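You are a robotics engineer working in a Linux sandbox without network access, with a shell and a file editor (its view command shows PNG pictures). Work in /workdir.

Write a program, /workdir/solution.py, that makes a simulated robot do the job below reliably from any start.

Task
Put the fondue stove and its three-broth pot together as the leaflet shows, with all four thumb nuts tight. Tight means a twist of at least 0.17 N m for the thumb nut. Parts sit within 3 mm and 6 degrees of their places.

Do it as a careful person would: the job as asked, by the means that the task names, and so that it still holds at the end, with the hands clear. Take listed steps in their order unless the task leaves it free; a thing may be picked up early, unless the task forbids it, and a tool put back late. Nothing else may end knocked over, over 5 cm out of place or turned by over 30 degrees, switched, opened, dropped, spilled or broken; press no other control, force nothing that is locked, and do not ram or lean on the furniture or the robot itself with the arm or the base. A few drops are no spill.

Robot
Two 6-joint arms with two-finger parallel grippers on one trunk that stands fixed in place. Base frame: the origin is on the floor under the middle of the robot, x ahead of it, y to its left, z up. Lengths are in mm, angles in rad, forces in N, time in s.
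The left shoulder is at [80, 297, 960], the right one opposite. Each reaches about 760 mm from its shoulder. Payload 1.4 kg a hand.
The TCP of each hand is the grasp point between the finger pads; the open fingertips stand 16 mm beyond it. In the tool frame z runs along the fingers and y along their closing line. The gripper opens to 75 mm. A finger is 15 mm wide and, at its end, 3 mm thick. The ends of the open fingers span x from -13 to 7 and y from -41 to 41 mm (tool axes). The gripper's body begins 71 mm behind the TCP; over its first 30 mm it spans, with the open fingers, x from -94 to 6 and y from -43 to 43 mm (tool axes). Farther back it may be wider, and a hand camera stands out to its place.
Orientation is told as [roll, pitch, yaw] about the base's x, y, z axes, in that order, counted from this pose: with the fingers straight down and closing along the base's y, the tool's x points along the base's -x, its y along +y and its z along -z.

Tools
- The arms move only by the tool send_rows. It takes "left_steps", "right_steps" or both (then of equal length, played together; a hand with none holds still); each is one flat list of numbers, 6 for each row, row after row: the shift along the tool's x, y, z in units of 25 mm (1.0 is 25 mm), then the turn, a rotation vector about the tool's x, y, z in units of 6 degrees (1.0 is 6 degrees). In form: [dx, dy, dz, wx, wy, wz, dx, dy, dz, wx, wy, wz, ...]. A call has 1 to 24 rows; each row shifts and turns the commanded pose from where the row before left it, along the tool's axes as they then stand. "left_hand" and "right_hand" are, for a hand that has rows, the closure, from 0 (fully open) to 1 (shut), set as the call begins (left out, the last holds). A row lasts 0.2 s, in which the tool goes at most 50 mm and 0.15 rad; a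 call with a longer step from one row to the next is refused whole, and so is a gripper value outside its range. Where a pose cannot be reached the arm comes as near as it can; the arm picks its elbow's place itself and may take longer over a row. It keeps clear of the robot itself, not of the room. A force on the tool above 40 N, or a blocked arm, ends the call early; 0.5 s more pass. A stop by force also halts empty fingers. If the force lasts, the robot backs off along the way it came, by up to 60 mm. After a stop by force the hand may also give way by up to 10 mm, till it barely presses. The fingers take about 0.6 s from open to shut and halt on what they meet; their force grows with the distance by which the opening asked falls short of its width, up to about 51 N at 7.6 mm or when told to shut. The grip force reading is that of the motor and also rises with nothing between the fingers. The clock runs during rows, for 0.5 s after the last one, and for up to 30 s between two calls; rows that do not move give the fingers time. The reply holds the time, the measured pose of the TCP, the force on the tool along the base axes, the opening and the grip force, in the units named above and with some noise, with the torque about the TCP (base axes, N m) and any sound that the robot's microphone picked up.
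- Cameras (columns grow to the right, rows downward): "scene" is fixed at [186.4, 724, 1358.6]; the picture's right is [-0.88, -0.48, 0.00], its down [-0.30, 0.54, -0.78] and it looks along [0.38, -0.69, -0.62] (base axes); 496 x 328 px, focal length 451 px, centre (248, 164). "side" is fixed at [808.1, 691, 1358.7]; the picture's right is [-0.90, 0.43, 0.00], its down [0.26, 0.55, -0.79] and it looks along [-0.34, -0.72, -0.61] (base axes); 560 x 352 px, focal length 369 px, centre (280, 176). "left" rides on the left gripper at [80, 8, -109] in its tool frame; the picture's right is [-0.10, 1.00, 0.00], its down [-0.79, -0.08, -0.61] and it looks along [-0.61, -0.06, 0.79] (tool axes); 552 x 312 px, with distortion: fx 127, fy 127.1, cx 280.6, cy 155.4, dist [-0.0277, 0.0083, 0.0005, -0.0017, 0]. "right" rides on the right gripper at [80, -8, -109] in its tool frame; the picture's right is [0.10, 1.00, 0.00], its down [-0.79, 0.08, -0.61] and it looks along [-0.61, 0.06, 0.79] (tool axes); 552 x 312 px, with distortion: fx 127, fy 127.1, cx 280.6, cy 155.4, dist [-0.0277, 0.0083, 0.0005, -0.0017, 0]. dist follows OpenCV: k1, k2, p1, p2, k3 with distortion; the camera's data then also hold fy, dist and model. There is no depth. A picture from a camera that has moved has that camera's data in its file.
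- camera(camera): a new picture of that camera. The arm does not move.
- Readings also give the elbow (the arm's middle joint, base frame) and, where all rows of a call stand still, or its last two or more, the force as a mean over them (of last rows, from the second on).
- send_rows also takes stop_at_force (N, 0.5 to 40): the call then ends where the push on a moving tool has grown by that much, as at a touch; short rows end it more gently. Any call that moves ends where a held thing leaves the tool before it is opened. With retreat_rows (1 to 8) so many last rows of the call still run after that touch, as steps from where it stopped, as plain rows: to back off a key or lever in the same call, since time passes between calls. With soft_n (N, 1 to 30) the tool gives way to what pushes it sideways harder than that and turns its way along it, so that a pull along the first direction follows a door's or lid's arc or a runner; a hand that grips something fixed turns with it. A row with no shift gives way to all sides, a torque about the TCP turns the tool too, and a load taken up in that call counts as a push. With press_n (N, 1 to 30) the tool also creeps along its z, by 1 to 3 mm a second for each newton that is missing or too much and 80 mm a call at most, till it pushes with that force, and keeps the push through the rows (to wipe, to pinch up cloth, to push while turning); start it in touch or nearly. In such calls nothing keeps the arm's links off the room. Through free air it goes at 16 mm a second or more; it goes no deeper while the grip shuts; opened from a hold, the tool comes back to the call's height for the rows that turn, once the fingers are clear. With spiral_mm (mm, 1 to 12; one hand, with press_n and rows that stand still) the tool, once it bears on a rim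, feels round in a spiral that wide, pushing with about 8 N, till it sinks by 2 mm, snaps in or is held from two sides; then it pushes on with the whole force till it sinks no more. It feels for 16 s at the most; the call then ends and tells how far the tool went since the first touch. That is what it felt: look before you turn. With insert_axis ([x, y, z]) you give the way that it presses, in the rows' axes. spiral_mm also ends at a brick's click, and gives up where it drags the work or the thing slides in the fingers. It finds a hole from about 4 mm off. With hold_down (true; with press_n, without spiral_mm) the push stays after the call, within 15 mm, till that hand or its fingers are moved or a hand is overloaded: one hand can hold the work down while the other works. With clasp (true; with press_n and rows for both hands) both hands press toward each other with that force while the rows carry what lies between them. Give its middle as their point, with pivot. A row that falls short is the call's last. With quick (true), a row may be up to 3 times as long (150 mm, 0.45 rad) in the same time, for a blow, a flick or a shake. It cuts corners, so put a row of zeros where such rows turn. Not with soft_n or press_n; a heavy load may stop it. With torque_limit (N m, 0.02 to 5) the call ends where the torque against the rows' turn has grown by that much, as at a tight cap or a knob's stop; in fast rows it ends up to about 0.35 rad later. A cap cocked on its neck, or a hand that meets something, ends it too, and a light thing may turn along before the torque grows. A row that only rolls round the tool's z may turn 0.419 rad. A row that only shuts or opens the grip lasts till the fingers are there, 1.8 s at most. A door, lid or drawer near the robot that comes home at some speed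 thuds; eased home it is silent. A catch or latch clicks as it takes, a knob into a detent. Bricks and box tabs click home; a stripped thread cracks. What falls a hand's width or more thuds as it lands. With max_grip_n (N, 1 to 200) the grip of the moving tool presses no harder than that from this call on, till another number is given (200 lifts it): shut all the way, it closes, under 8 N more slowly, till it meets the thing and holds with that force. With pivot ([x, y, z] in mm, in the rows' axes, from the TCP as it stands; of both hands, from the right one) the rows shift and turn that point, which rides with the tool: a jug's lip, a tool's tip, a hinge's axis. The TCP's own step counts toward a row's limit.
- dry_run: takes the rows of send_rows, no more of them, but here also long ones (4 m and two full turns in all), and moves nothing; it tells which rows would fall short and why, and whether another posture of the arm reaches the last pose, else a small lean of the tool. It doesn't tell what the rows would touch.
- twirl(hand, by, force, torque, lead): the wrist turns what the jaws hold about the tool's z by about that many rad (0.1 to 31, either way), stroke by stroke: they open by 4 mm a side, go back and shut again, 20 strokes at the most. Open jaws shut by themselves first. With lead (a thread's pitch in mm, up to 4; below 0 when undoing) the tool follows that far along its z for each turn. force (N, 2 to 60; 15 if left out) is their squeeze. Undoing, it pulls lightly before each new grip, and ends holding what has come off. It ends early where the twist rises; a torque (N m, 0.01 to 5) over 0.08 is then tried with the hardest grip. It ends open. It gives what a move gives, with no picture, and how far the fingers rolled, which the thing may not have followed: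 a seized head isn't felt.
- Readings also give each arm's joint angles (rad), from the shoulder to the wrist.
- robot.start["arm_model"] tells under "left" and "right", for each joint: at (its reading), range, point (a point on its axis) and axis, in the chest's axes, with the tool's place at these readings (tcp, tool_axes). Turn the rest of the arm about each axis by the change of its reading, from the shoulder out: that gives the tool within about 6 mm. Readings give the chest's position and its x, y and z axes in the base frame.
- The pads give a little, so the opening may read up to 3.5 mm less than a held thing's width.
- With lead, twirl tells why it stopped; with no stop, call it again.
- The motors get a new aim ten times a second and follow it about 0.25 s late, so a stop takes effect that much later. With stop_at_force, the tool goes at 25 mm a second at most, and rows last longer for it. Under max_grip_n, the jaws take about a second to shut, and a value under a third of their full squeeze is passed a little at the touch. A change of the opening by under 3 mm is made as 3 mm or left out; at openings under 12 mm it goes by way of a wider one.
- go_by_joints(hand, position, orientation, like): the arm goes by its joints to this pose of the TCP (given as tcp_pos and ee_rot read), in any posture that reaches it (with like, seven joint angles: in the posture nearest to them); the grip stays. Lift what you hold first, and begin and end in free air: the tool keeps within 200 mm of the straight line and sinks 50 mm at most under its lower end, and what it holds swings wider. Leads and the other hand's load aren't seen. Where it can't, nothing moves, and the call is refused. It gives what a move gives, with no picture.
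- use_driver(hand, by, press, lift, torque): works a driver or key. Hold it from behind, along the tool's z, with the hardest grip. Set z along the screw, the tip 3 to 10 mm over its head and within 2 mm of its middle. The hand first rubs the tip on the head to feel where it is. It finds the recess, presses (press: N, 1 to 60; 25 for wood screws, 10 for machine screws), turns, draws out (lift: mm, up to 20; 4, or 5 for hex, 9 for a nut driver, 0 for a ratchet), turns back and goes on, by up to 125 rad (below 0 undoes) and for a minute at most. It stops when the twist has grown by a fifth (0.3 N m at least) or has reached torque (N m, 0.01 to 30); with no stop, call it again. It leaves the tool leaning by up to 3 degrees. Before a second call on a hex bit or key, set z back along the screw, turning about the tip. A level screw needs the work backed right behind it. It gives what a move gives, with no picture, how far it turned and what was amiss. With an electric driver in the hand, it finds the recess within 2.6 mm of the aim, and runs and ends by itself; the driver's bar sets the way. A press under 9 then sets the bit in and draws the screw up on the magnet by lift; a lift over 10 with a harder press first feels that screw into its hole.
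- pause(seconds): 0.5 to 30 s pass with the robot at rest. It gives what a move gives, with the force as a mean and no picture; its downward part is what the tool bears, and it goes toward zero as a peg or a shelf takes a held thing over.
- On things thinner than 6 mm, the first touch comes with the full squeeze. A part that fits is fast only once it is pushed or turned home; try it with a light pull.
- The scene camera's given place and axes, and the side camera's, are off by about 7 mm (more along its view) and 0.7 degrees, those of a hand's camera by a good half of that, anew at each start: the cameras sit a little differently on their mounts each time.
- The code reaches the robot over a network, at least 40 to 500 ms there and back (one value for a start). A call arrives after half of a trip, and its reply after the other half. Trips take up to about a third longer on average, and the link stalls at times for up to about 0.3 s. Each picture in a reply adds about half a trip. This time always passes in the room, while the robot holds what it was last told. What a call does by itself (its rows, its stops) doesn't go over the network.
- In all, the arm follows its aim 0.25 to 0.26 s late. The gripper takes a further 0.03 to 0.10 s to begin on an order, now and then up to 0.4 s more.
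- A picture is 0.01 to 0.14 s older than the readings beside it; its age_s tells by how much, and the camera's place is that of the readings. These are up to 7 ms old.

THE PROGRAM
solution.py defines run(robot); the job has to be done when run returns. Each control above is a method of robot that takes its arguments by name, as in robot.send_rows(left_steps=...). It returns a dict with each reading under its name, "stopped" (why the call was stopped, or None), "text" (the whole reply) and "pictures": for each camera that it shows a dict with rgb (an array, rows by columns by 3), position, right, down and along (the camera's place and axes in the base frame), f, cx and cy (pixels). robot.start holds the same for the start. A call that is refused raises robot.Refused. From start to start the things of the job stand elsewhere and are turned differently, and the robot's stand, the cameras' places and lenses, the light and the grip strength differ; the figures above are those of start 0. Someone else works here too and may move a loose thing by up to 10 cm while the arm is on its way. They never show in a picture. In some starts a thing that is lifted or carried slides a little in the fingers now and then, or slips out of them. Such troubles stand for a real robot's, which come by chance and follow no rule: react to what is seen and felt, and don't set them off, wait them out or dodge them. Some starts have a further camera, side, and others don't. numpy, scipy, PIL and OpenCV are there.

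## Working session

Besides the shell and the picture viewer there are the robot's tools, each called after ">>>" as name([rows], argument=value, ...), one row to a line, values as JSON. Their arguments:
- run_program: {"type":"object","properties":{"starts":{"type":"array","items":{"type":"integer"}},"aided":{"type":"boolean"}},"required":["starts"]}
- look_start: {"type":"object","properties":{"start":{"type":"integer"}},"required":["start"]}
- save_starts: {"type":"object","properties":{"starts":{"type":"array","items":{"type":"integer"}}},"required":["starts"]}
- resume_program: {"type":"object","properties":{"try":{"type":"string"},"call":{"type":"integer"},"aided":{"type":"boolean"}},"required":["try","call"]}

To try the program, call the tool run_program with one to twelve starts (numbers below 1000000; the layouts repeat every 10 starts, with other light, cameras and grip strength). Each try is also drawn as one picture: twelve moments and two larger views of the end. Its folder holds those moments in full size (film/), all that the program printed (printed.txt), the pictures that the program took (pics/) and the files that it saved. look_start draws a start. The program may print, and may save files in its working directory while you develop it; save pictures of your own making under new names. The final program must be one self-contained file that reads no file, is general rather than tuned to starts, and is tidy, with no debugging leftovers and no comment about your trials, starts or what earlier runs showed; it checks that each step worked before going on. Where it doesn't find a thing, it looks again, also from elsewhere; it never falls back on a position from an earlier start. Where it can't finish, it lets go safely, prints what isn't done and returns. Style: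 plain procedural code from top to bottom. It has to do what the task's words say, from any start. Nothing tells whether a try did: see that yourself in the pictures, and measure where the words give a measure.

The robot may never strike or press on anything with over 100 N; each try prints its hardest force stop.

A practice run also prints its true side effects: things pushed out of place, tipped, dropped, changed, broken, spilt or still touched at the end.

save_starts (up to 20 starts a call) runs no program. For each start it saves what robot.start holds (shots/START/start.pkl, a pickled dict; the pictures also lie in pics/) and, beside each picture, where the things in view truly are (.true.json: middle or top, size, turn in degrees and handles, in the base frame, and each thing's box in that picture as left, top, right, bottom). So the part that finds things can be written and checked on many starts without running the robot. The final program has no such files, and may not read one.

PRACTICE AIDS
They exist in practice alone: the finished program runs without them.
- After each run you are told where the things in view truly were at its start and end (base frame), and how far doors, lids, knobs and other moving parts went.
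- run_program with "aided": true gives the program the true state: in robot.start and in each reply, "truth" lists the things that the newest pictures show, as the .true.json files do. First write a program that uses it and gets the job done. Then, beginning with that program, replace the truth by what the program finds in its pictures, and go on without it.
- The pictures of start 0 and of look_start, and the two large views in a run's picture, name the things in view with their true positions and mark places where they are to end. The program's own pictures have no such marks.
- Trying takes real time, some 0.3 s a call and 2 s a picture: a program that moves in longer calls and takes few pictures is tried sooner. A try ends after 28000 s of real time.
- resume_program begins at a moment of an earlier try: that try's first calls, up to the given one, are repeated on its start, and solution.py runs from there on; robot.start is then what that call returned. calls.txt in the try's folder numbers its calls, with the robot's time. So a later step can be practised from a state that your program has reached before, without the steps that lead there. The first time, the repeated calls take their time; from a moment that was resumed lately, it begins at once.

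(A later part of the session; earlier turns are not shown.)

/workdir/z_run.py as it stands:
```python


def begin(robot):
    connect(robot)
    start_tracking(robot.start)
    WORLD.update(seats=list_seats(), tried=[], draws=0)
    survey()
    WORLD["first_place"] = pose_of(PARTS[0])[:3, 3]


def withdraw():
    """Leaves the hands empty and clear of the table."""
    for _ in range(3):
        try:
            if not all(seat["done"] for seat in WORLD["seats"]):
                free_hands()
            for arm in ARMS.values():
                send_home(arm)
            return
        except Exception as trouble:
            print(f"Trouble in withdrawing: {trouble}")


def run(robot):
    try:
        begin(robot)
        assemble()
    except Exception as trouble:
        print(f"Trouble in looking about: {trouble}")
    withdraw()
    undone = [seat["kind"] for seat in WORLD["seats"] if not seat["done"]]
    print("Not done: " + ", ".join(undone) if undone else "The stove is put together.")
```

```bash
cd /workdir && wc -l src/*.py z_run.py devlog.py && cat mk.sh && cat src/d_arm.py
```

```text
  109 src/a_math.py
   45 src/b0_solids.py
   41 src/b1_shapes.py
   54 src/b2_kinds.py
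  210 src/c_see.py
  205 src/d_arm.py
  203 src/e_track.py
  137 src/f_find.py
  391 src/g_plan.py
  129 src/h_survey.py
  425 src/i_work.py
   32 z_run.py
   45 devlog.py
 2026 total
# mk.sh [run file] [state file to resume from]
cd /workdir; cat src/*.py ${1:-z_run.py} devlog.py > solution.py
if [ -n "$2" ]; then python - "$2" <<'PY'
import sys,base64,zlib,re
f=sys.argv[1];s=open('solution.py').read()
open('solution.py','w').write(s.replace('#STATE',"_BASE = %s; _STATE = %r"%(re.search(r'state_(\d+)',f)[1],base64.b64encode(zlib.compress(open(f,'rb').read())).decode())))
PY
fi
python -m pyflakes solution.py 2>/dev/null | grep -v redefinition | head; python -c "import solution"

# ---------------------------------------------------------------- arms

JOINTS = [0, 1, 3, 4, 5, 6]
LEVER = np.array([1, 1, 1, 200, 200, 200.0])
SIDES = {"left": 1, "right": -1}
WORLD = {}
ARMS = {}


def make_arm(start, name):
    model = start["arm_model"][name]
    chest = frame(start["chest position"], squared(start["chest axes"]))
    points = apply(chest, model["point"])[JOINTS]
    axes = unit(np.array(model["axis"])[JOINTS] @ chest[:3, :3].T)
    twists = np.zeros((6, 4, 4))
    for twist, point, axis in zip(twists, points, axes):
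        twist[:3, :3], twist[:3, 3] = skew(axis), np.cross(point, axis)
    at = np.array(model["at"])[JOINTS]
    return {"name": name, "points": points, "axes": axes, "joints": twists, "at": at,
            "range": np.array(model["range"])[JOINTS].T, "tool": chest @ frame(model["tcp"], squared(model["tool_axes"])),
            "angles": at.copy(), "opening": 75, "load": None, "errors": np.zeros(6), "play": np.eye(4),
            "aim": at.copy(), "way": np.zeros(6), "lag": np.outer([0, 1], [0.1, 0.3, 0.3, 0.8, 0.5, 0.6]) * DEG,
            "lag_cov": np.tile(np.diag([0.3, 0.4]) ** 2, (6, 1, 1)) * DEG ** 2}


def forward(arm, angles):
    """The TCP's pose and the joints' points and axes, for one set of joint angles or many."""
    pose, points, axes = np.eye(4) * np.ones(np.shape(angles)[:-1] + (1, 1)), [], []
    for k, twist in enumerate(arm["joints"]):
        points.append(pose[..., :3, :3] @ arm["points"][k] + pose[..., :3, 3])
        axes.append(pose[..., :3, :3] @ arm["axes"][k])
        turn = (angles[..., k] - arm["at"][k])[..., None, None]
        pose = pose @ (np.eye(4) + np.sin(turn) * twist + (1 - np.cos(turn)) * twist @ twist)
    return pose @ arm["tool"], np.stack(points, -2), np.stack(axes, -2)


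def inverse(arm, poses, guess=None, rounds=25):
    """The joint angles for TCP poses, and by how many mm they miss."""
    angles = np.ones(poses.shape[:-2] + (1,)) * (arm["at"] if guess is None else guess)
    if guess is None:
        turn = bearing(poses[..., :3, 3] - 240 * poses[..., :3, 2] - arm["points"][0])
        angles[..., 0] += wrap(turn - bearing(arm["points"][3] - arm["points"][0])) * arm["axes"][0, 2]
    for _ in range(rounds):
        pose, points, axes = forward(arm, angles)
        turn = np.cross(pose[..., :3, :3], poses[..., :3, :3], axis=-2).sum(-1) / 2
        miss = np.concatenate([poses[..., :3, 3] - pose[..., :3, 3], turn], -1) * LEVER
        if norm(miss).max() < 0.005:
            break
        slopes = np.concatenate([np.cross(axes, pose[..., None, :3, 3] - points), axes], -1) * LEVER
        step = np.linalg.solve(slopes @ np.swapaxes(slopes, -1, -2) + 30 * np.eye(6), slopes @ miss[..., None])[..., 0]
        angles = np.clip(angles + step / np.maximum(1, np.abs(step).max(-1, keepdims=True) / 0.3), *arm["range"])
    return angles, norm(miss)


def tool(arm, angles=None):
    """Where the TCP truly is, as far as the pictures have told."""
    return forward(arm, (arm["angles"] if angles is None else angles) + arm["errors"])[0] @ arm["play"]


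def solve(arm, poses, guess=None):
    """The joint readings at which the TCP truly has these poses, and by how many mm they miss."""
    angles, miss = inverse(arm, poses @ inv(arm["play"]), guess)
    return angles - arm["errors"], miss


def take_readings(reply):
    WORLD["reply"] = reply
    for name, arm in ARMS.items():
        axes = Rotation.from_euler("xyz", reply[name + "_ee_rot"]).as_matrix() @ FINGERS_DOWN
        arm["angles"] = inverse(arm, frame(reply[name + "_tcp_pos"], axes), np.array(reply[name + "_joint angles"])[JOINTS])[0]
        arm["width"] = reply[name + "_gripper_width"]


def rows_along(arm, track):
    """The rows that lead an arm along joint angles; each joint is told to run ahead by what its friction costs."""
    rows, pose = [], arm["told"]
    for angles in track:
        arm["way"] = np.clip(arm["way"] + (angles - arm["aim"]) / (0.04 * DEG), -1, 1)
        arm["aim"] = angles
        ahead = forward(arm, angles + arm["lag"][0] + arm["lag"][1] * arm["way"])[0]
        step = inv(pose) @ ahead
        row = np.r_[step[:3, 3], rotvec(step)]
        row /= max(1, norm(row[:3]) / 49, norm(row[3:]) / 0.148)
        pose = pose @ frame(row[:3], rot(row[3:]))
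        rows += [float(x) for x in np.r_[row[:3] / 25, row[3:] / (6 * DEG)]]
    arm["told"] = pose
    return rows


def learn_lag(arm, travel):
    """Refines, after a move in free air, each joint's sag under load and its friction's dead band."""
    lag = inverse(arm, arm["told"], arm["angles"])[0] - arm["angles"]
    for k, cov in enumerate(arm["lag_cov"]):
        cov[0, 0] += (0.03 * DEG) ** 2 + (0.004 * norm(travel)) ** 2
        cov[1, 1] += (0.01 * DEG) ** 2 + (0.002 * norm(travel)) ** 2
        if abs(travel[k]) > 0.15 * DEG and abs(lag[k]) < 5 * DEG:
            sense = np.array([1, arm["way"][k]])
            gain = cov @ sense / (sense @ cov @ sense + (0.15 * DEG) ** 2)
            arm["lag"][:, k] += gain * (lag[k] - sense @ arm["lag"][:, k])
            cov -= np.outer(gain, sense @ cov)
    arm["lag"][1] = np.maximum(arm["lag"][1], 0.03 * DEG)


def start_afresh(arm):
    """After a stop the robot's commanded pose is the measured one."""
    arm["aim"], arm["way"], arm["told"] = arm["angles"], np.zeros(6), forward(arm, arm["angles"])[0]


def holding(arm):
    return arm["load"] is not None and abs(arm["width"] - arm["held"]) < max(0.6 * arm["held"], 0.5)


def play(tracks, opening=None, **options):
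    """Leads arms along tracks of joint angles. Tells whether a limit on torque ended the move."""
    count = max(len(track) for track in tracks.values()) + 1
    for first in range(0, count, 24):
        orders = dict(options)
        for name, track in tracks.items():
            numbers = np.minimum(np.arange(first, min(first + 24, count)), len(track) - 1)
            orders[name + "_steps"] = rows_along(ARMS[name], np.asarray(track)[numbers])
            if opening is not None:
                ARMS[name]["opening"] = opening
                orders[name + "_hand"] = 1 - opening / 75
        reply = WORLD["robot"].send_rows(**orders)
        take_readings(reply)
        for name in tracks if reply["stopped"] or "out of reach" in reply["text"] else ():
            start_afresh(ARMS[name])
        for name in tracks:
            check(not ARMS[name]["load"] or holding(ARMS[name]), f"a part slipped out of the {name} hand")
        if reply["stopped"]:
            check("torque" in reply["stopped"], reply["stopped"])
            return True
    return False


def between(poses, pace):
    """Poses along straight lines through the given ones, at most pace mm apart; a turn counts at a lever."""
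    steps = []
    for start, end in zip(poses[:-1], poses[1:]):
        step = gap(end, start)
        count = int(max(norm(step[:3]), 280 * norm(step[3:])) / pace) + 1
        steps.append(nudged(start, np.outer(np.arange(1, count + 1) / count, step)))
    return np.concatenate(steps)


def follow(tracks, free=True, **options):
    """Leads hands from where they are along tracks; free tells that they touch nothing."""
    before = {name: ARMS[name]["angles"] for name in tracks}
    for name in tracks:
        ARMS[name]["aim"] = before[name]
    stopped = play(tracks, **options)
    for name in tracks if free and not stopped else ():
        learn_lag(ARMS[name], ARMS[name]["angles"] - before[name])
    return stopped


def glide(goals, pace=30, **options):
    """Moves hands, each through its list of poses."""
    return follow({name: solve(ARMS[name], between([tool(ARMS[name])] + list(poses), pace), ARMS[name]["angles"])[0]
                   for name, poses in goals.items()}, **options)


def settle(arm, goal, slack, tries=4):
    """Brings the TCP to a pose in small steps, till it is within so many mm of it."""
    for _ in range(tries):
        if norm(gap(goal, tool(arm)) * [1, 1, 0.5, 60, 60, 60]) < slack:
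            break
        glide({arm["name"]: [goal]}, pace=8)


def creep(arm, point, shift):
    """Shifts a point that rides with the hand by a few mm. Only the first three joints turn, as they stick least."""
    _, points, axes = forward(arm, arm["angles"] + arm["errors"])
    slopes = np.cross(axes[:3], point - points[:3])
    step = np.linalg.solve(slopes @ slopes.T + 100 * np.eye(3), slopes @ shift)
    step[(step * arm["way"][:3] < 0) & (np.abs(step) * norm(slopes) < 0.35)] = 0
    arm["aim"] = inverse(arm, arm["told"], arm["angles"])[0] - arm["lag"][0] - arm["lag"][1] * arm["way"]
    play({arm["name"]: [arm["aim"] + np.r_[step, 0, 0, 0]]})


def feel_round(arm):
    """Lets the robot press the held part lightly on a rim and feel round in a spiral for the way in."""
    down = [float(x) for x in -tool(arm)[2, :3]]
    take_readings(WORLD["robot"].send_rows(**{arm["name"] + "_steps": [0.0] * 12}, press_n=2, spiral_mm=5, insert_axis=down))
    start_afresh(arm)
    check(holding(arm), f"a part slipped out of the {arm['name']} hand")


def set_jaws(arm, opening):
    arm["opening"] = opening
    reply = WORLD["robot"].send_rows(**{arm["name"] + "_steps": [0.0] * 6, arm["name"] + "_hand": 1 - opening / 75})
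    take_readings(reply)
    if reply["stopped"]:
        start_afresh(arm)


def connect(robot):
    WORLD.clear()
    WORLD["robot"] = robot
    for name in SIDES:
        ARMS[name] = make_arm(robot.start, name)
    take_readings(robot.start)
    for arm in ARMS.values():
        start_afresh(arm)
```

```bash
cd /workdir && cat src/i_work.py
```

```text
# ---------------------------------------------------------------- handling parts


def state(part):
    return f"{part['kind']} {part['support']:.2f}/{part['shown']:.0f}"


def approach(part, arm, grip, opening):
    """Brings the open fingers round a part, guided by the hand's camera."""
    facts, name = GRIPS[part["kind"]], arm["name"]
    WORLD["tried"].append(pose_of(part) @ grip)
    travel(arm, shifted(pose_of(part) @ grip, UP * 45), opening)
    for height in (min(facts["top"] - facts["low"] + 4, 30), 0):
        before = pose_of(part)
        unsettle(part, doubts(4, 0, 0, 4) if height else doubts(1, 0, 0, 1))
        view = look(name, WIDE)
        regain(part, view, doubts(5, 0, 0, 5))
        note(" hover", state(part), gap(pose_of(part), before)[[0, 1, 5]] * [1, 1, 1 / DEG])
        if absent(part):
            rise(arm, 30)
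            look_for(part, arm, view)
            check(False, f"the {part['kind']} was not where it had been")
        check(norm(gap(pose_of(part), before) * LEVER) < 40, f"the {part['kind']} has moved")
        goal = shifted(pose_of(part) @ grip, UP * height)
        glide({name: [goal]}, pace=10)
        settle(arm, goal, 2 if height else 1.5, 2 if height else 3)
        check(gap(tool(arm), goal)[2] < 5, f"the fingers don't get round the {part['kind']}")
    note(" at", err(inv(grip) @ inv(pose_of(part)) @ tool(arm)))


def grasp(part, arm, grip, opening):
    width = GRIPS[part["kind"]]["width"]
    approach(part, arm, grip, opening)
    set_jaws(arm, 0)
    arm["held"] = arm["width"]
    note(" width", arm["width"], WORLD["reply"][arm["name"] + "_grasp_force"])
    check(max(width - 5, 0.4) < arm["width"] < width + 4, f"the grip on the {part['kind']} is not right")


def look_at_load(arm, slide, droop=0.2):
    """Looks how the held part sits; it may have slid down between the pads, swung in them or drooped to one side."""
    part, pose = arm["load"], tool(arm)
    unsettle(part, slide * np.array([0.3, 0.1, 1, droop * DEG, 1.3 * DEG, 0.3 * DEG]), upright(*pose[:3, 3], bearing(pose[:3, 1]) - 90 * DEG))
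    view = look(arm["name"], WIDE if slide > 1 else (4, 3, 2, 2))
    regain(part, view, doubts(3, 4, 6, 4), pose[:3, 3])
    return view


def sunk(part):
    """How far a part on the stove has to rise to be free of its seat."""
    seat = SEATS[part["kind"]]
    near = norm(middle_of(part)[:2] - middle_of(PARTS[0])[:2]) < 110
    return near * max(0, TABLE + seat["height"] + seat["entry"] - pose_of(part)[2, 3])


def pick(plan):
    """Takes hold of a part as planned and lifts it."""
    part, arm, grip, slant = plan["part"], plan["arm"], plan["grip"], plan.get("slant", 0)
    if "end" in plan:
        reset(part, pose_of(part) @ plan["end"], doubts(4, 0.1, 0.1, 4))
    grasp(part, arm, inv(pose_of(part)) @ swung(part, grip, slant) @ grip, GRIPS[part["kind"]]["opening"] + 40 * abs(slant))
    pose = swung(part, grip, slant)
    aside = (inv(tool(arm)) @ pose @ grip)[1, 3]
    part["offset"] = inv(pose_of(part["carrier"])) @ shifted(pose, -aside * tool(arm)[:3, 1])
    unsettle(part, doubts(1 + 5 * abs(slant), 0.2, 0.5, 1 + 3 * lying(part)))
    regain(part, look(arm["name"], WIDE if lying(part) else (5, 4, 3, 2, 2)), doubts(2, 1, 4, 6), tool(arm)[:3, 3])
    if not on_stove(part):
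        part["came_from"] = pose_of(part)
    hand_over(part, arm)
    arm["load"], part["seat"] = part, None
    note(" shut", state(part), err(part["offset"] @ grip))
    arm["lag_cov"][:, 0, 0] += (0.3 * DEG) ** 2
    rise(arm, 35 + sunk(part))
    look_at_load(arm, 1.5, 1.5 if "wall" in GRIPS[part["kind"]] else 0.3)
    note(" lifted", state(part), err(part["offset"] @ grip), arm["width"], WORLD["reply"][arm["name"] + "_ft_force"])


def held_at(part, pose, height=0.0):
    """The TCP's pose with the held part so far above a pose."""
    return shifted(pose, UP * height) @ inv(part["offset"])


def steer(arm, place, tries=6):
    """Brings the foot of the held part very close to a place."""
    for _ in range(tries):
        foot = pose_of(arm["load"])[:3, 3]
        if norm((place - foot) * [1, 1, 0.4]) < 0.6:
            break
        creep(arm, foot, place - foot)


def sink(arm, place, depth):
    """Lowers the held part from a place in small steps, till it is stopped or has gone so deep."""
    foot, owed = pose_of(arm["load"])[:3, 3], 0
    while owed < 2.2 and foot[2] > place[2] - depth:
        aside = (place - foot)[:2] * (foot[2] > place[2] - 2.5)
        creep(arm, foot, np.r_[aside, -1.8])
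        above, foot = foot, pose_of(arm["load"])[:3, 3]
        owed = 0.75 * owed + 1.8 - (above - foot)[2]


def let_go(arm, opening):
    """Takes the push off the fingers, opens them and lifts them away."""
    glide({arm["name"]: [shifted(tool(arm), UP * 0.3)]}, free=False)
    if arm["load"]:
        hand_over(arm["load"], None)
    arm["load"] = None
    set_jaws(arm, opening)
    arm["lag_cov"][:, 0, 0] += (0.3 * DEG) ** 2
    rise(arm, 42)


def set_down(arm, spot):
    """Stands or lays the held part at a spot on the table."""
    part = arm["load"]
    travel(arm, held_at(part, spot, 30))
    look_at_load(arm, 1.5)
    glide({arm["name"]: [held_at(part, spot, 5)]}, pace=10)
    settle(arm, held_at(part, spot, 5), 2.5, 1)
    sink(arm, spot[:3, 3] + 5 * UP, 6)
    let_go(arm, GRIPS[part["kind"]]["opening"])
    reset(part, shifted(spot, (pose_of(part) - spot)[:3, 3] * [1, 1, 0]), doubts(3, 0.1, 0.1, 3))
    view = look(arm["name"], WIDE)
    regain(part, view, doubts(5, 0, 0, 5))
    note(" parked", state(part), err(inv(spot) @ pose_of(part)))
    if absent(part):
        look_for(part, arm, view)


def hook(plan):
    """Pulls a hollow part nearer with the fingertips behind its wall."""
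    part, arm = plan["part"], plan["arm"]
    pull = gap(plan["goal"], pose_of(part))[:3] * [1, 1, 0]
    approach(part, arm, plan["grip"], 3)
    glide({arm["name"]: [shifted(tool(arm), 1.1 * pull)]}, pace=5, free=False)
    glide({arm["name"]: [shifted(tool(arm), 40 * UP - 0.1 * pull)]}, pace=10, free=False)
    set_jaws(arm, 75)
    look_for(part, arm, look(arm["name"], WIDE))


def stretch_at(places):
    """How far the arms have to reach for the farthest rod, with the base at each of the places."""
    reaches = [norm(places[..., None, :2] + CORNERS - arm["points"][0, :2]) for arm in ARMS.values()]
    return 0.8 * np.min(reaches, 0).max(-1) + 0.2 * np.mean(reaches, (0, -1))


def draw_base():
    """Pulls the base a little nearer by its front rods, if its back rods are hard to reach and the way is free."""
    base, loaded = PARTS[0], list(filter(on_stove, PARTS))
    place, edge = pose_of(base)[:3, 3], apply(pose_of(base), SKINS["base"][SKINS["base"][:, 2] == 0])
    if stretch_at(place) < 635 or WORLD["draws"] > 2:
        return
    shifts = lattice((-42, -30), (0, 30), 3)
    shifts = shifts[norm(shifts) < 43] + (WORLD["first_place"] - place) * [1, 1, 0]
    swept = edge + np.multiply.outer([0.3, 0.65, 1], shifts)[:, :, None]
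    room = room_round(swept.reshape(-1, 3), *loaded).reshape(swept.shape[:3]).min((0, 2))
    gains = (stretch_at(place) - stretch_at(place + shifts)) * (room > 7)
    goal, grips = upright(*place + shifts[gains.argmax()]), {}
    for name, side in SIDES.items() if gains.max() > 15 else ():
        holds = shifted(HOLDS["base"], (-67, 67 * side, 0))
        cost = pick_costs(base, holds)[name] + pose_costs(ARMS[name], goal @ holds, 30, known_parts(*loaded), base, 45)
        cost[side * np.sin(COURSES) > -0.3] = np.inf
        if np.isfinite(cost.min()):
            grips[name] = best_of(holds, cost)
    if len(grips) < 2:
        return
    note("draw base", f"{stretch_at(place):.0f}", err(pose_of(base)), shifts[gains.argmax()])
    WORLD["draws"] += 1
    for name, grip in grips.items():
        grasp(base, ARMS[name], grip, GRIPS["base"]["opening"])
    start = pose_of(base)
    before = {name: tool(arm) for name, arm in ARMS.items()}
    glide({name: [goal @ inv(start) @ pose] for name, pose in before.items()}, pace=4, free=False)
    moved = np.mean([gap(tool(arm), before[name])[:3] for name, arm in ARMS.items()], 0)
    base["offset"] = shifted(start, moved * [1, 1, 0])
    unsettle(base, doubts(4, 0, 0, 2))
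    for arm in ARMS.values():
        let_go(arm, GRIPS["base"]["opening"])
        regain(base, look(arm["name"], WIDE), doubts(5, 0, 0, 3))
    note(" drawn", state(base), moved, err(pose_of(base)))


# ---------------------------------------------------------------- putting the stove together

# Where a part is tried in turn, in mm along and across the camera's line of sight.
AIMS = [(0, 0), (2, 0), (-2, 0), (0, 1.5), (0, -1.5), (4, 0), (-4, 0)]


def look_at_stove(arm, doubt):
    """Looks where the base has slid to, and how the held part sits."""
    base, before = PARTS[0], pose_of(PARTS[0])
    unsettle(base, doubts(doubt, 0, 0, doubt / 2.5))
    view = look_at_load(arm, min(doubt / 2, 1.5)) if arm["load"] else look(arm["name"], WIDE)
    regain(base, view, doubts(5, 0, 0, 3))
    if base["shown"] > 30 and absent(base):
        find_near(base, [view])
        check(base["found"] and norm(gap(pose_of(base), before) * LEVER) < 30, "the base has moved")
    return view


def is_in(part, seat):
    """Whether the foot of a part is all round inside the mouth of its seat."""
    off, entry = gap(pose_of(part), place_of(seat)), seat["entry"]
    depth = entry - off[2] - min(entry / 12, 1) * seat["rim"] * norm(off[3:5])
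    return norm(off[:2]) < 13 and depth > min(3.5, 0.5 * entry)


def take_as_in(part, seat):
    """Takes in that the foot of a part lies on the axis of its seat."""
    believe(part, place_of(seat), doubts(seat["play"] + 0.5, 1e3, 1e3, 1e3), named(seat["on"])[0])


def where(part, seat):
    return state(part), gap(pose_of(part), shifted(place_of(seat), UP * seat["entry"])) / [1, 1, 1, DEG, DEG, DEG]


def feed_in(arm, seat):
    """Lowers the held part into the mouth of its seat. Where it meets the rim, it feels round, and then tries close by."""
    part, entry = arm["load"], seat["entry"]
    for aim in AIMS:
        settle(arm, held_at(part, place_of(seat), entry + 6), 1.3, 3)
        look_at_stove(arm, 1)
        settle(arm, held_at(part, place_of(seat), entry + 5), 1.6, 2)
        sight = bearing(pose_of(part)[:3, 3] - pose_of(CAMERAS[arm["name"]])[:3, 3])
        start = place_of(seat)[:3, 3] + rot(UP * sight) @ [*aim, entry + 3]
        steer(arm, start)
        note("  above", *where(part, seat))
        sink(arm, start, 3 + min(entry, 8))
        look_at_stove(arm, 1)
        note(" probe", *where(part, seat))
        if is_in(part, seat):
            return
        feel_round(arm)
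        note("  felt", *where(part, seat))
        unsettle(PARTS[0], doubts(4, 0, 0, 2))
        if is_in(part, seat):
            take_as_in(part, seat)
        look_at_stove(arm, 2.5)
        note(" spiral", *where(part, seat), state(PARTS[0]), err(pose_of(PARTS[0]))[[0, 1, 5]])
        if is_in(part, seat):
            return
        glide({arm["name"]: [shifted(tool(arm), UP * (5 + sunk(part)))]}, pace=5, free=False)
    check(False, f"the {part['kind']} doesn't go into its seat")


def lower(arm, seat):
    """Lets the held part down in its seat to just above its place, toward the stove's axis. Tells whether it got there."""
    part, rest = arm["load"], 0.08 * seat["entry"]
    for _ in range(4):
        height = gap(pose_of(part), place_of(seat))[2]
        if height < rest + 2:
            break
        take_as_in(part, seat)
        glide({arm["name"]: [held_at(part, place_of(seat), max(rest, height - 45))]}, pace=7, free=False)
        if height > 15:
            look_at_stove(arm, 1.5)
        note("  lower", *where(part, seat), WORLD["reply"][arm["name"] + "_ft_force"])
    down = gap(pose_of(part), place_of(seat))[2] < rest + 5
    if down and KINDS[part["kind"]]["count"] == 1:
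        take_as_in(part, seat)
        steer(arm, apply(pose_of(PARTS[0]), seat["offset"][:3, 3]) + 0.5 * UP, 2)
        note("  centred", *where(part, seat))
    return down


def sits(part, seat):
    """Whether a part showed in its seat in the last picture."""
    off = gap(pose_of(part), place_of(seat))
    turn = abs(off[5]) if KINDS[part["kind"]]["period"] else 0
    return (part["shown"] > 4 and part["support"] > 0.35 and norm(off[:2]) < 5 and turn < 4 * DEG
            and abs(off[2]) < 2.8 and norm(off[3:5]) < min(5 * DEG, 2.4 / seat["rim"]))


def put(arm, seat):
    """Carries the held part to its seat, lets it down and makes sure that it sits there."""
    part, base = arm["load"], PARTS[0]
    travel(arm, held_at(part, place_of(seat), seat["entry"] + 18))
    look_at_stove(arm, 3)
    note(" over", state(part), state(base), err(inv(place_of(seat)) @ pose_of(part)))
    feed_in(arm, seat)
    down = lower(arm, seat)
    let_go(arm, GRIPS[part["kind"]]["opening"])
    hand_over(part, base)
    if down:
        unsettle(part, doubts(3, 9, 3, 0))
        believe(part, place_of(seat), doubts(1, 0.1, 0.1, 1e3), base)
    for side in (0, 1, -1):
        unsettle(part, doubts(1, 1.5, 1.5, 2))
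        if side:
            go_aside(arm, middle_of(part), side)
        view = look_at_stove(arm, 1.5 + abs(side))
        regain(part, view, doubts(4, 4 if down else 10, 4, 4))
        note(" left", state(part), gap(pose_of(part), place_of(seat)) / [1, 1, 1, DEG, DEG, DEG], state(base), err(pose_of(base))[[0, 1, 5]])
        if sits(part, seat):
            believe(part, place_of(seat), doubts(seat["play"], 0.3, 0.2, 1e3), named(seat["on"])[0])
            part.update(seat=seat, turned=0)
            return
    if absent(part):
        look_for(part, arm, view)
    check(False, f"the {part['kind']} doesn't sit in its place")


def arc(nut, grip, start, end, step):
    """The TCP's poses as it goes clockwise round a nut, from the angle start to end."""
    count = int(abs(end - start) / step) + 1
    return [pose_of(nut) @ upright(0, 0, 1.5, -angle) @ grip for angle in np.linspace(start, end, count + 1)[1:]]


def tighten(nut):
    """Runs a nut down its thread, stroke by stroke, till its twist stops slow strokes again and again."""
    plan = best_strokes(nut)
    check(np.isfinite(plan["cost"]), "no hand can turn a nut")
    arm, grip, name = plan["arm"], plan["grip"], plan["arm"]["name"]
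    note("tighten", name, f"span {plan['span'] / DEG:.0f} tilt {180 - lean_of(grip) / DEG:.0f} cost {plan['cost']:.1f}")
    WORLD["tried"].append(pose_of(nut) @ grip)
    travel(arm, shifted(pose_of(nut) @ grip, UP * 30), 38)
    unseen, angle, stops = np.inf, 0, 0
    while stops < (3 if nut["turned"] > 5.5 else 6):
        check(nut["turned"] < 10, "a nut doesn't get tight")
        if unseen > 100 * DEG or stops:
            unsettle(nut, doubts(0, 0.5, 0, 0))
            look_at_stove(arm, 2)
            note("  seen", f"{nut['turned']:.1f}", state(nut), err(nut["offset"])[:3], state(PARTS[0]), err(pose_of(PARTS[0]))[[0, 1, 5]])
            unseen = 0
        way_back = arc(nut, grip, angle, 0, 7.5 * DEG)
        glide({name: way_back}, pace=40 if angle else 10)
        settle(arm, way_back[-1], 2, 2)
        set_jaws(arm, 20 if nut["turned"] < 5.5 else 0)
        check(21 < arm["width"] < 29, "the fingers miss a nut")
        before, step = tool(arm), 1.5 if stops else 4 if nut["turned"] > 5.5 else 7
        twist = TWIST if nut["turned"] < 7.5 else SLIPPING_TWIST
        stopped = glide({name: arc(nut, grip, 0, plan["span"], step * DEG)}, pace=40, free=False, torque_limit=twist)
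        angle = -gap(tool(arm), before)[5]
        note("  stroke", f"{angle / DEG:.0f}", arm["width"], WORLD["reply"][name + "_grasp_force"], WORLD["reply"][name + "_moment"][2], WORLD["reply"][name + "_ft_force"])
        stops = (stops + 1 if angle < 25 * DEG else 1) if stopped else 0
        unseen += angle
        nut["turned"] += angle / (2 * np.pi)
        nut["offset"][2, 3] = max(nut["offset"][2, 3] - angle / (2 * np.pi), NUT_DOWN)
        set_jaws(arm, 38)
    rise(arm, 40)
    unsettle(nut, doubts(0, 1, 0, 0))
    look_at_stove(arm, 2)
    note(" tight", f"{nut['turned']:.2f}", state(nut), err(nut["offset"])[:3])
    check(nut["offset"][2, 3] < NUT_DOWN + 2.5, "a nut is stuck on its thread")


def advance(seat):
    """Does the next thing toward filling a seat: fits a part, or first makes that possible."""
    parts = [part for part in named(seat["kind"]) if part["found"] and not part["seat"]]
    parts = [part for part in parts if on_stove(part)] or [part for part in parts if not lying(part)] or parts
    check(parts, f"no {seat['kind']} is to be seen")
    plan = best_move(parts, seat)
    if plan["cost"] > 14:
        plan = cheapest([plan, best_clearing(parts, seat)])
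    check(np.isfinite(plan["cost"]), f"no grip takes the {seat['kind']} to its place")
    note(plan["move"], plan["part"]["kind"], plan["goal"][:2, 3], plan["arm"]["name"], f"cost {plan['cost']:.1f} tilt {180 - lean_of(plan['grip']) / DEG:.0f}", f"slant {plan['slant'] / DEG:.0f}" if "slant" in plan else "")
    if plan["move"] == "hook":
        hook(plan)
    elif plan["move"] == "park":
        pick(plan)
        set_down(plan["arm"], plan["goal"])
    else:
        seat["offset"] = inv(pose_of(PARTS[0])) @ frame(apply(pose_of(PARTS[0]), seat["offset"][:3, 3]), plan["goal"][:3, :3])
        pick(plan)
        put(plan["arm"], seat)


def free_hands():
    """Puts down what is still held, looks for what has slipped out, and takes the fingers away from the parts."""
    for arm in ARMS.values():
        part = arm["load"]
        if holding(arm):
            rise(arm, 20 + sunk(part))
            set_down(arm, best_parking(arm))
        elif part:
            hand_over(part, None)
            arm["load"], part["found"] = None, False
            rise(arm, 40)
            set_jaws(arm, 75)
            look_for(part, arm, look(arm["name"], WIDE))
        elif arm["opening"] < 75 and tool(arm)[2, 3] < TABLE + 240:
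            let_go(arm, max(arm["opening"], min(arm["width"] + 16, 75)))


def filled_by(seat):
    return next((part for part in PARTS if part["seat"] is seat and part["found"]), None)


def fill(seat):
    """Gets a seat filled, and a nut tight, in spite of mishaps. Tells whether that worked."""
    calm = True
    for _ in range(14):
        try:
            if not calm:
                free_hands()
            review()
            search()
            calm = True
            if not any(leg["seat"] for leg in named("leg")):
                draw_base()
            if not filled_by(seat):
                advance(seat)
            if filled_by(seat):
                if seat["kind"] == "nut":
                    tighten(filled_by(seat))
                WORLD["tried"].clear()
                return True
        except Exception as trouble:
            print(f"Trouble with the {seat['kind']}: {trouble}")
            note("TROUBLE", trouble, "" if isinstance(trouble, RuntimeError) else _tb.format_exc()[-600:])
            calm = False
    return False


def list_seats():
    return [{**facts, "kind": kind, "done": False, "offset": upright(*spot, facts["height"], facts.get("yaw", 0))}
            for kind, facts in SEATS.items() for spot in (CORNERS if KINDS[kind]["count"] > 1 else [(0, 0)])]


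def assemble():
    for seat in WORLD["seats"]:
        seat["done"] = seat["done"] or fill(seat)
        if not seat["done"]:
            break
```

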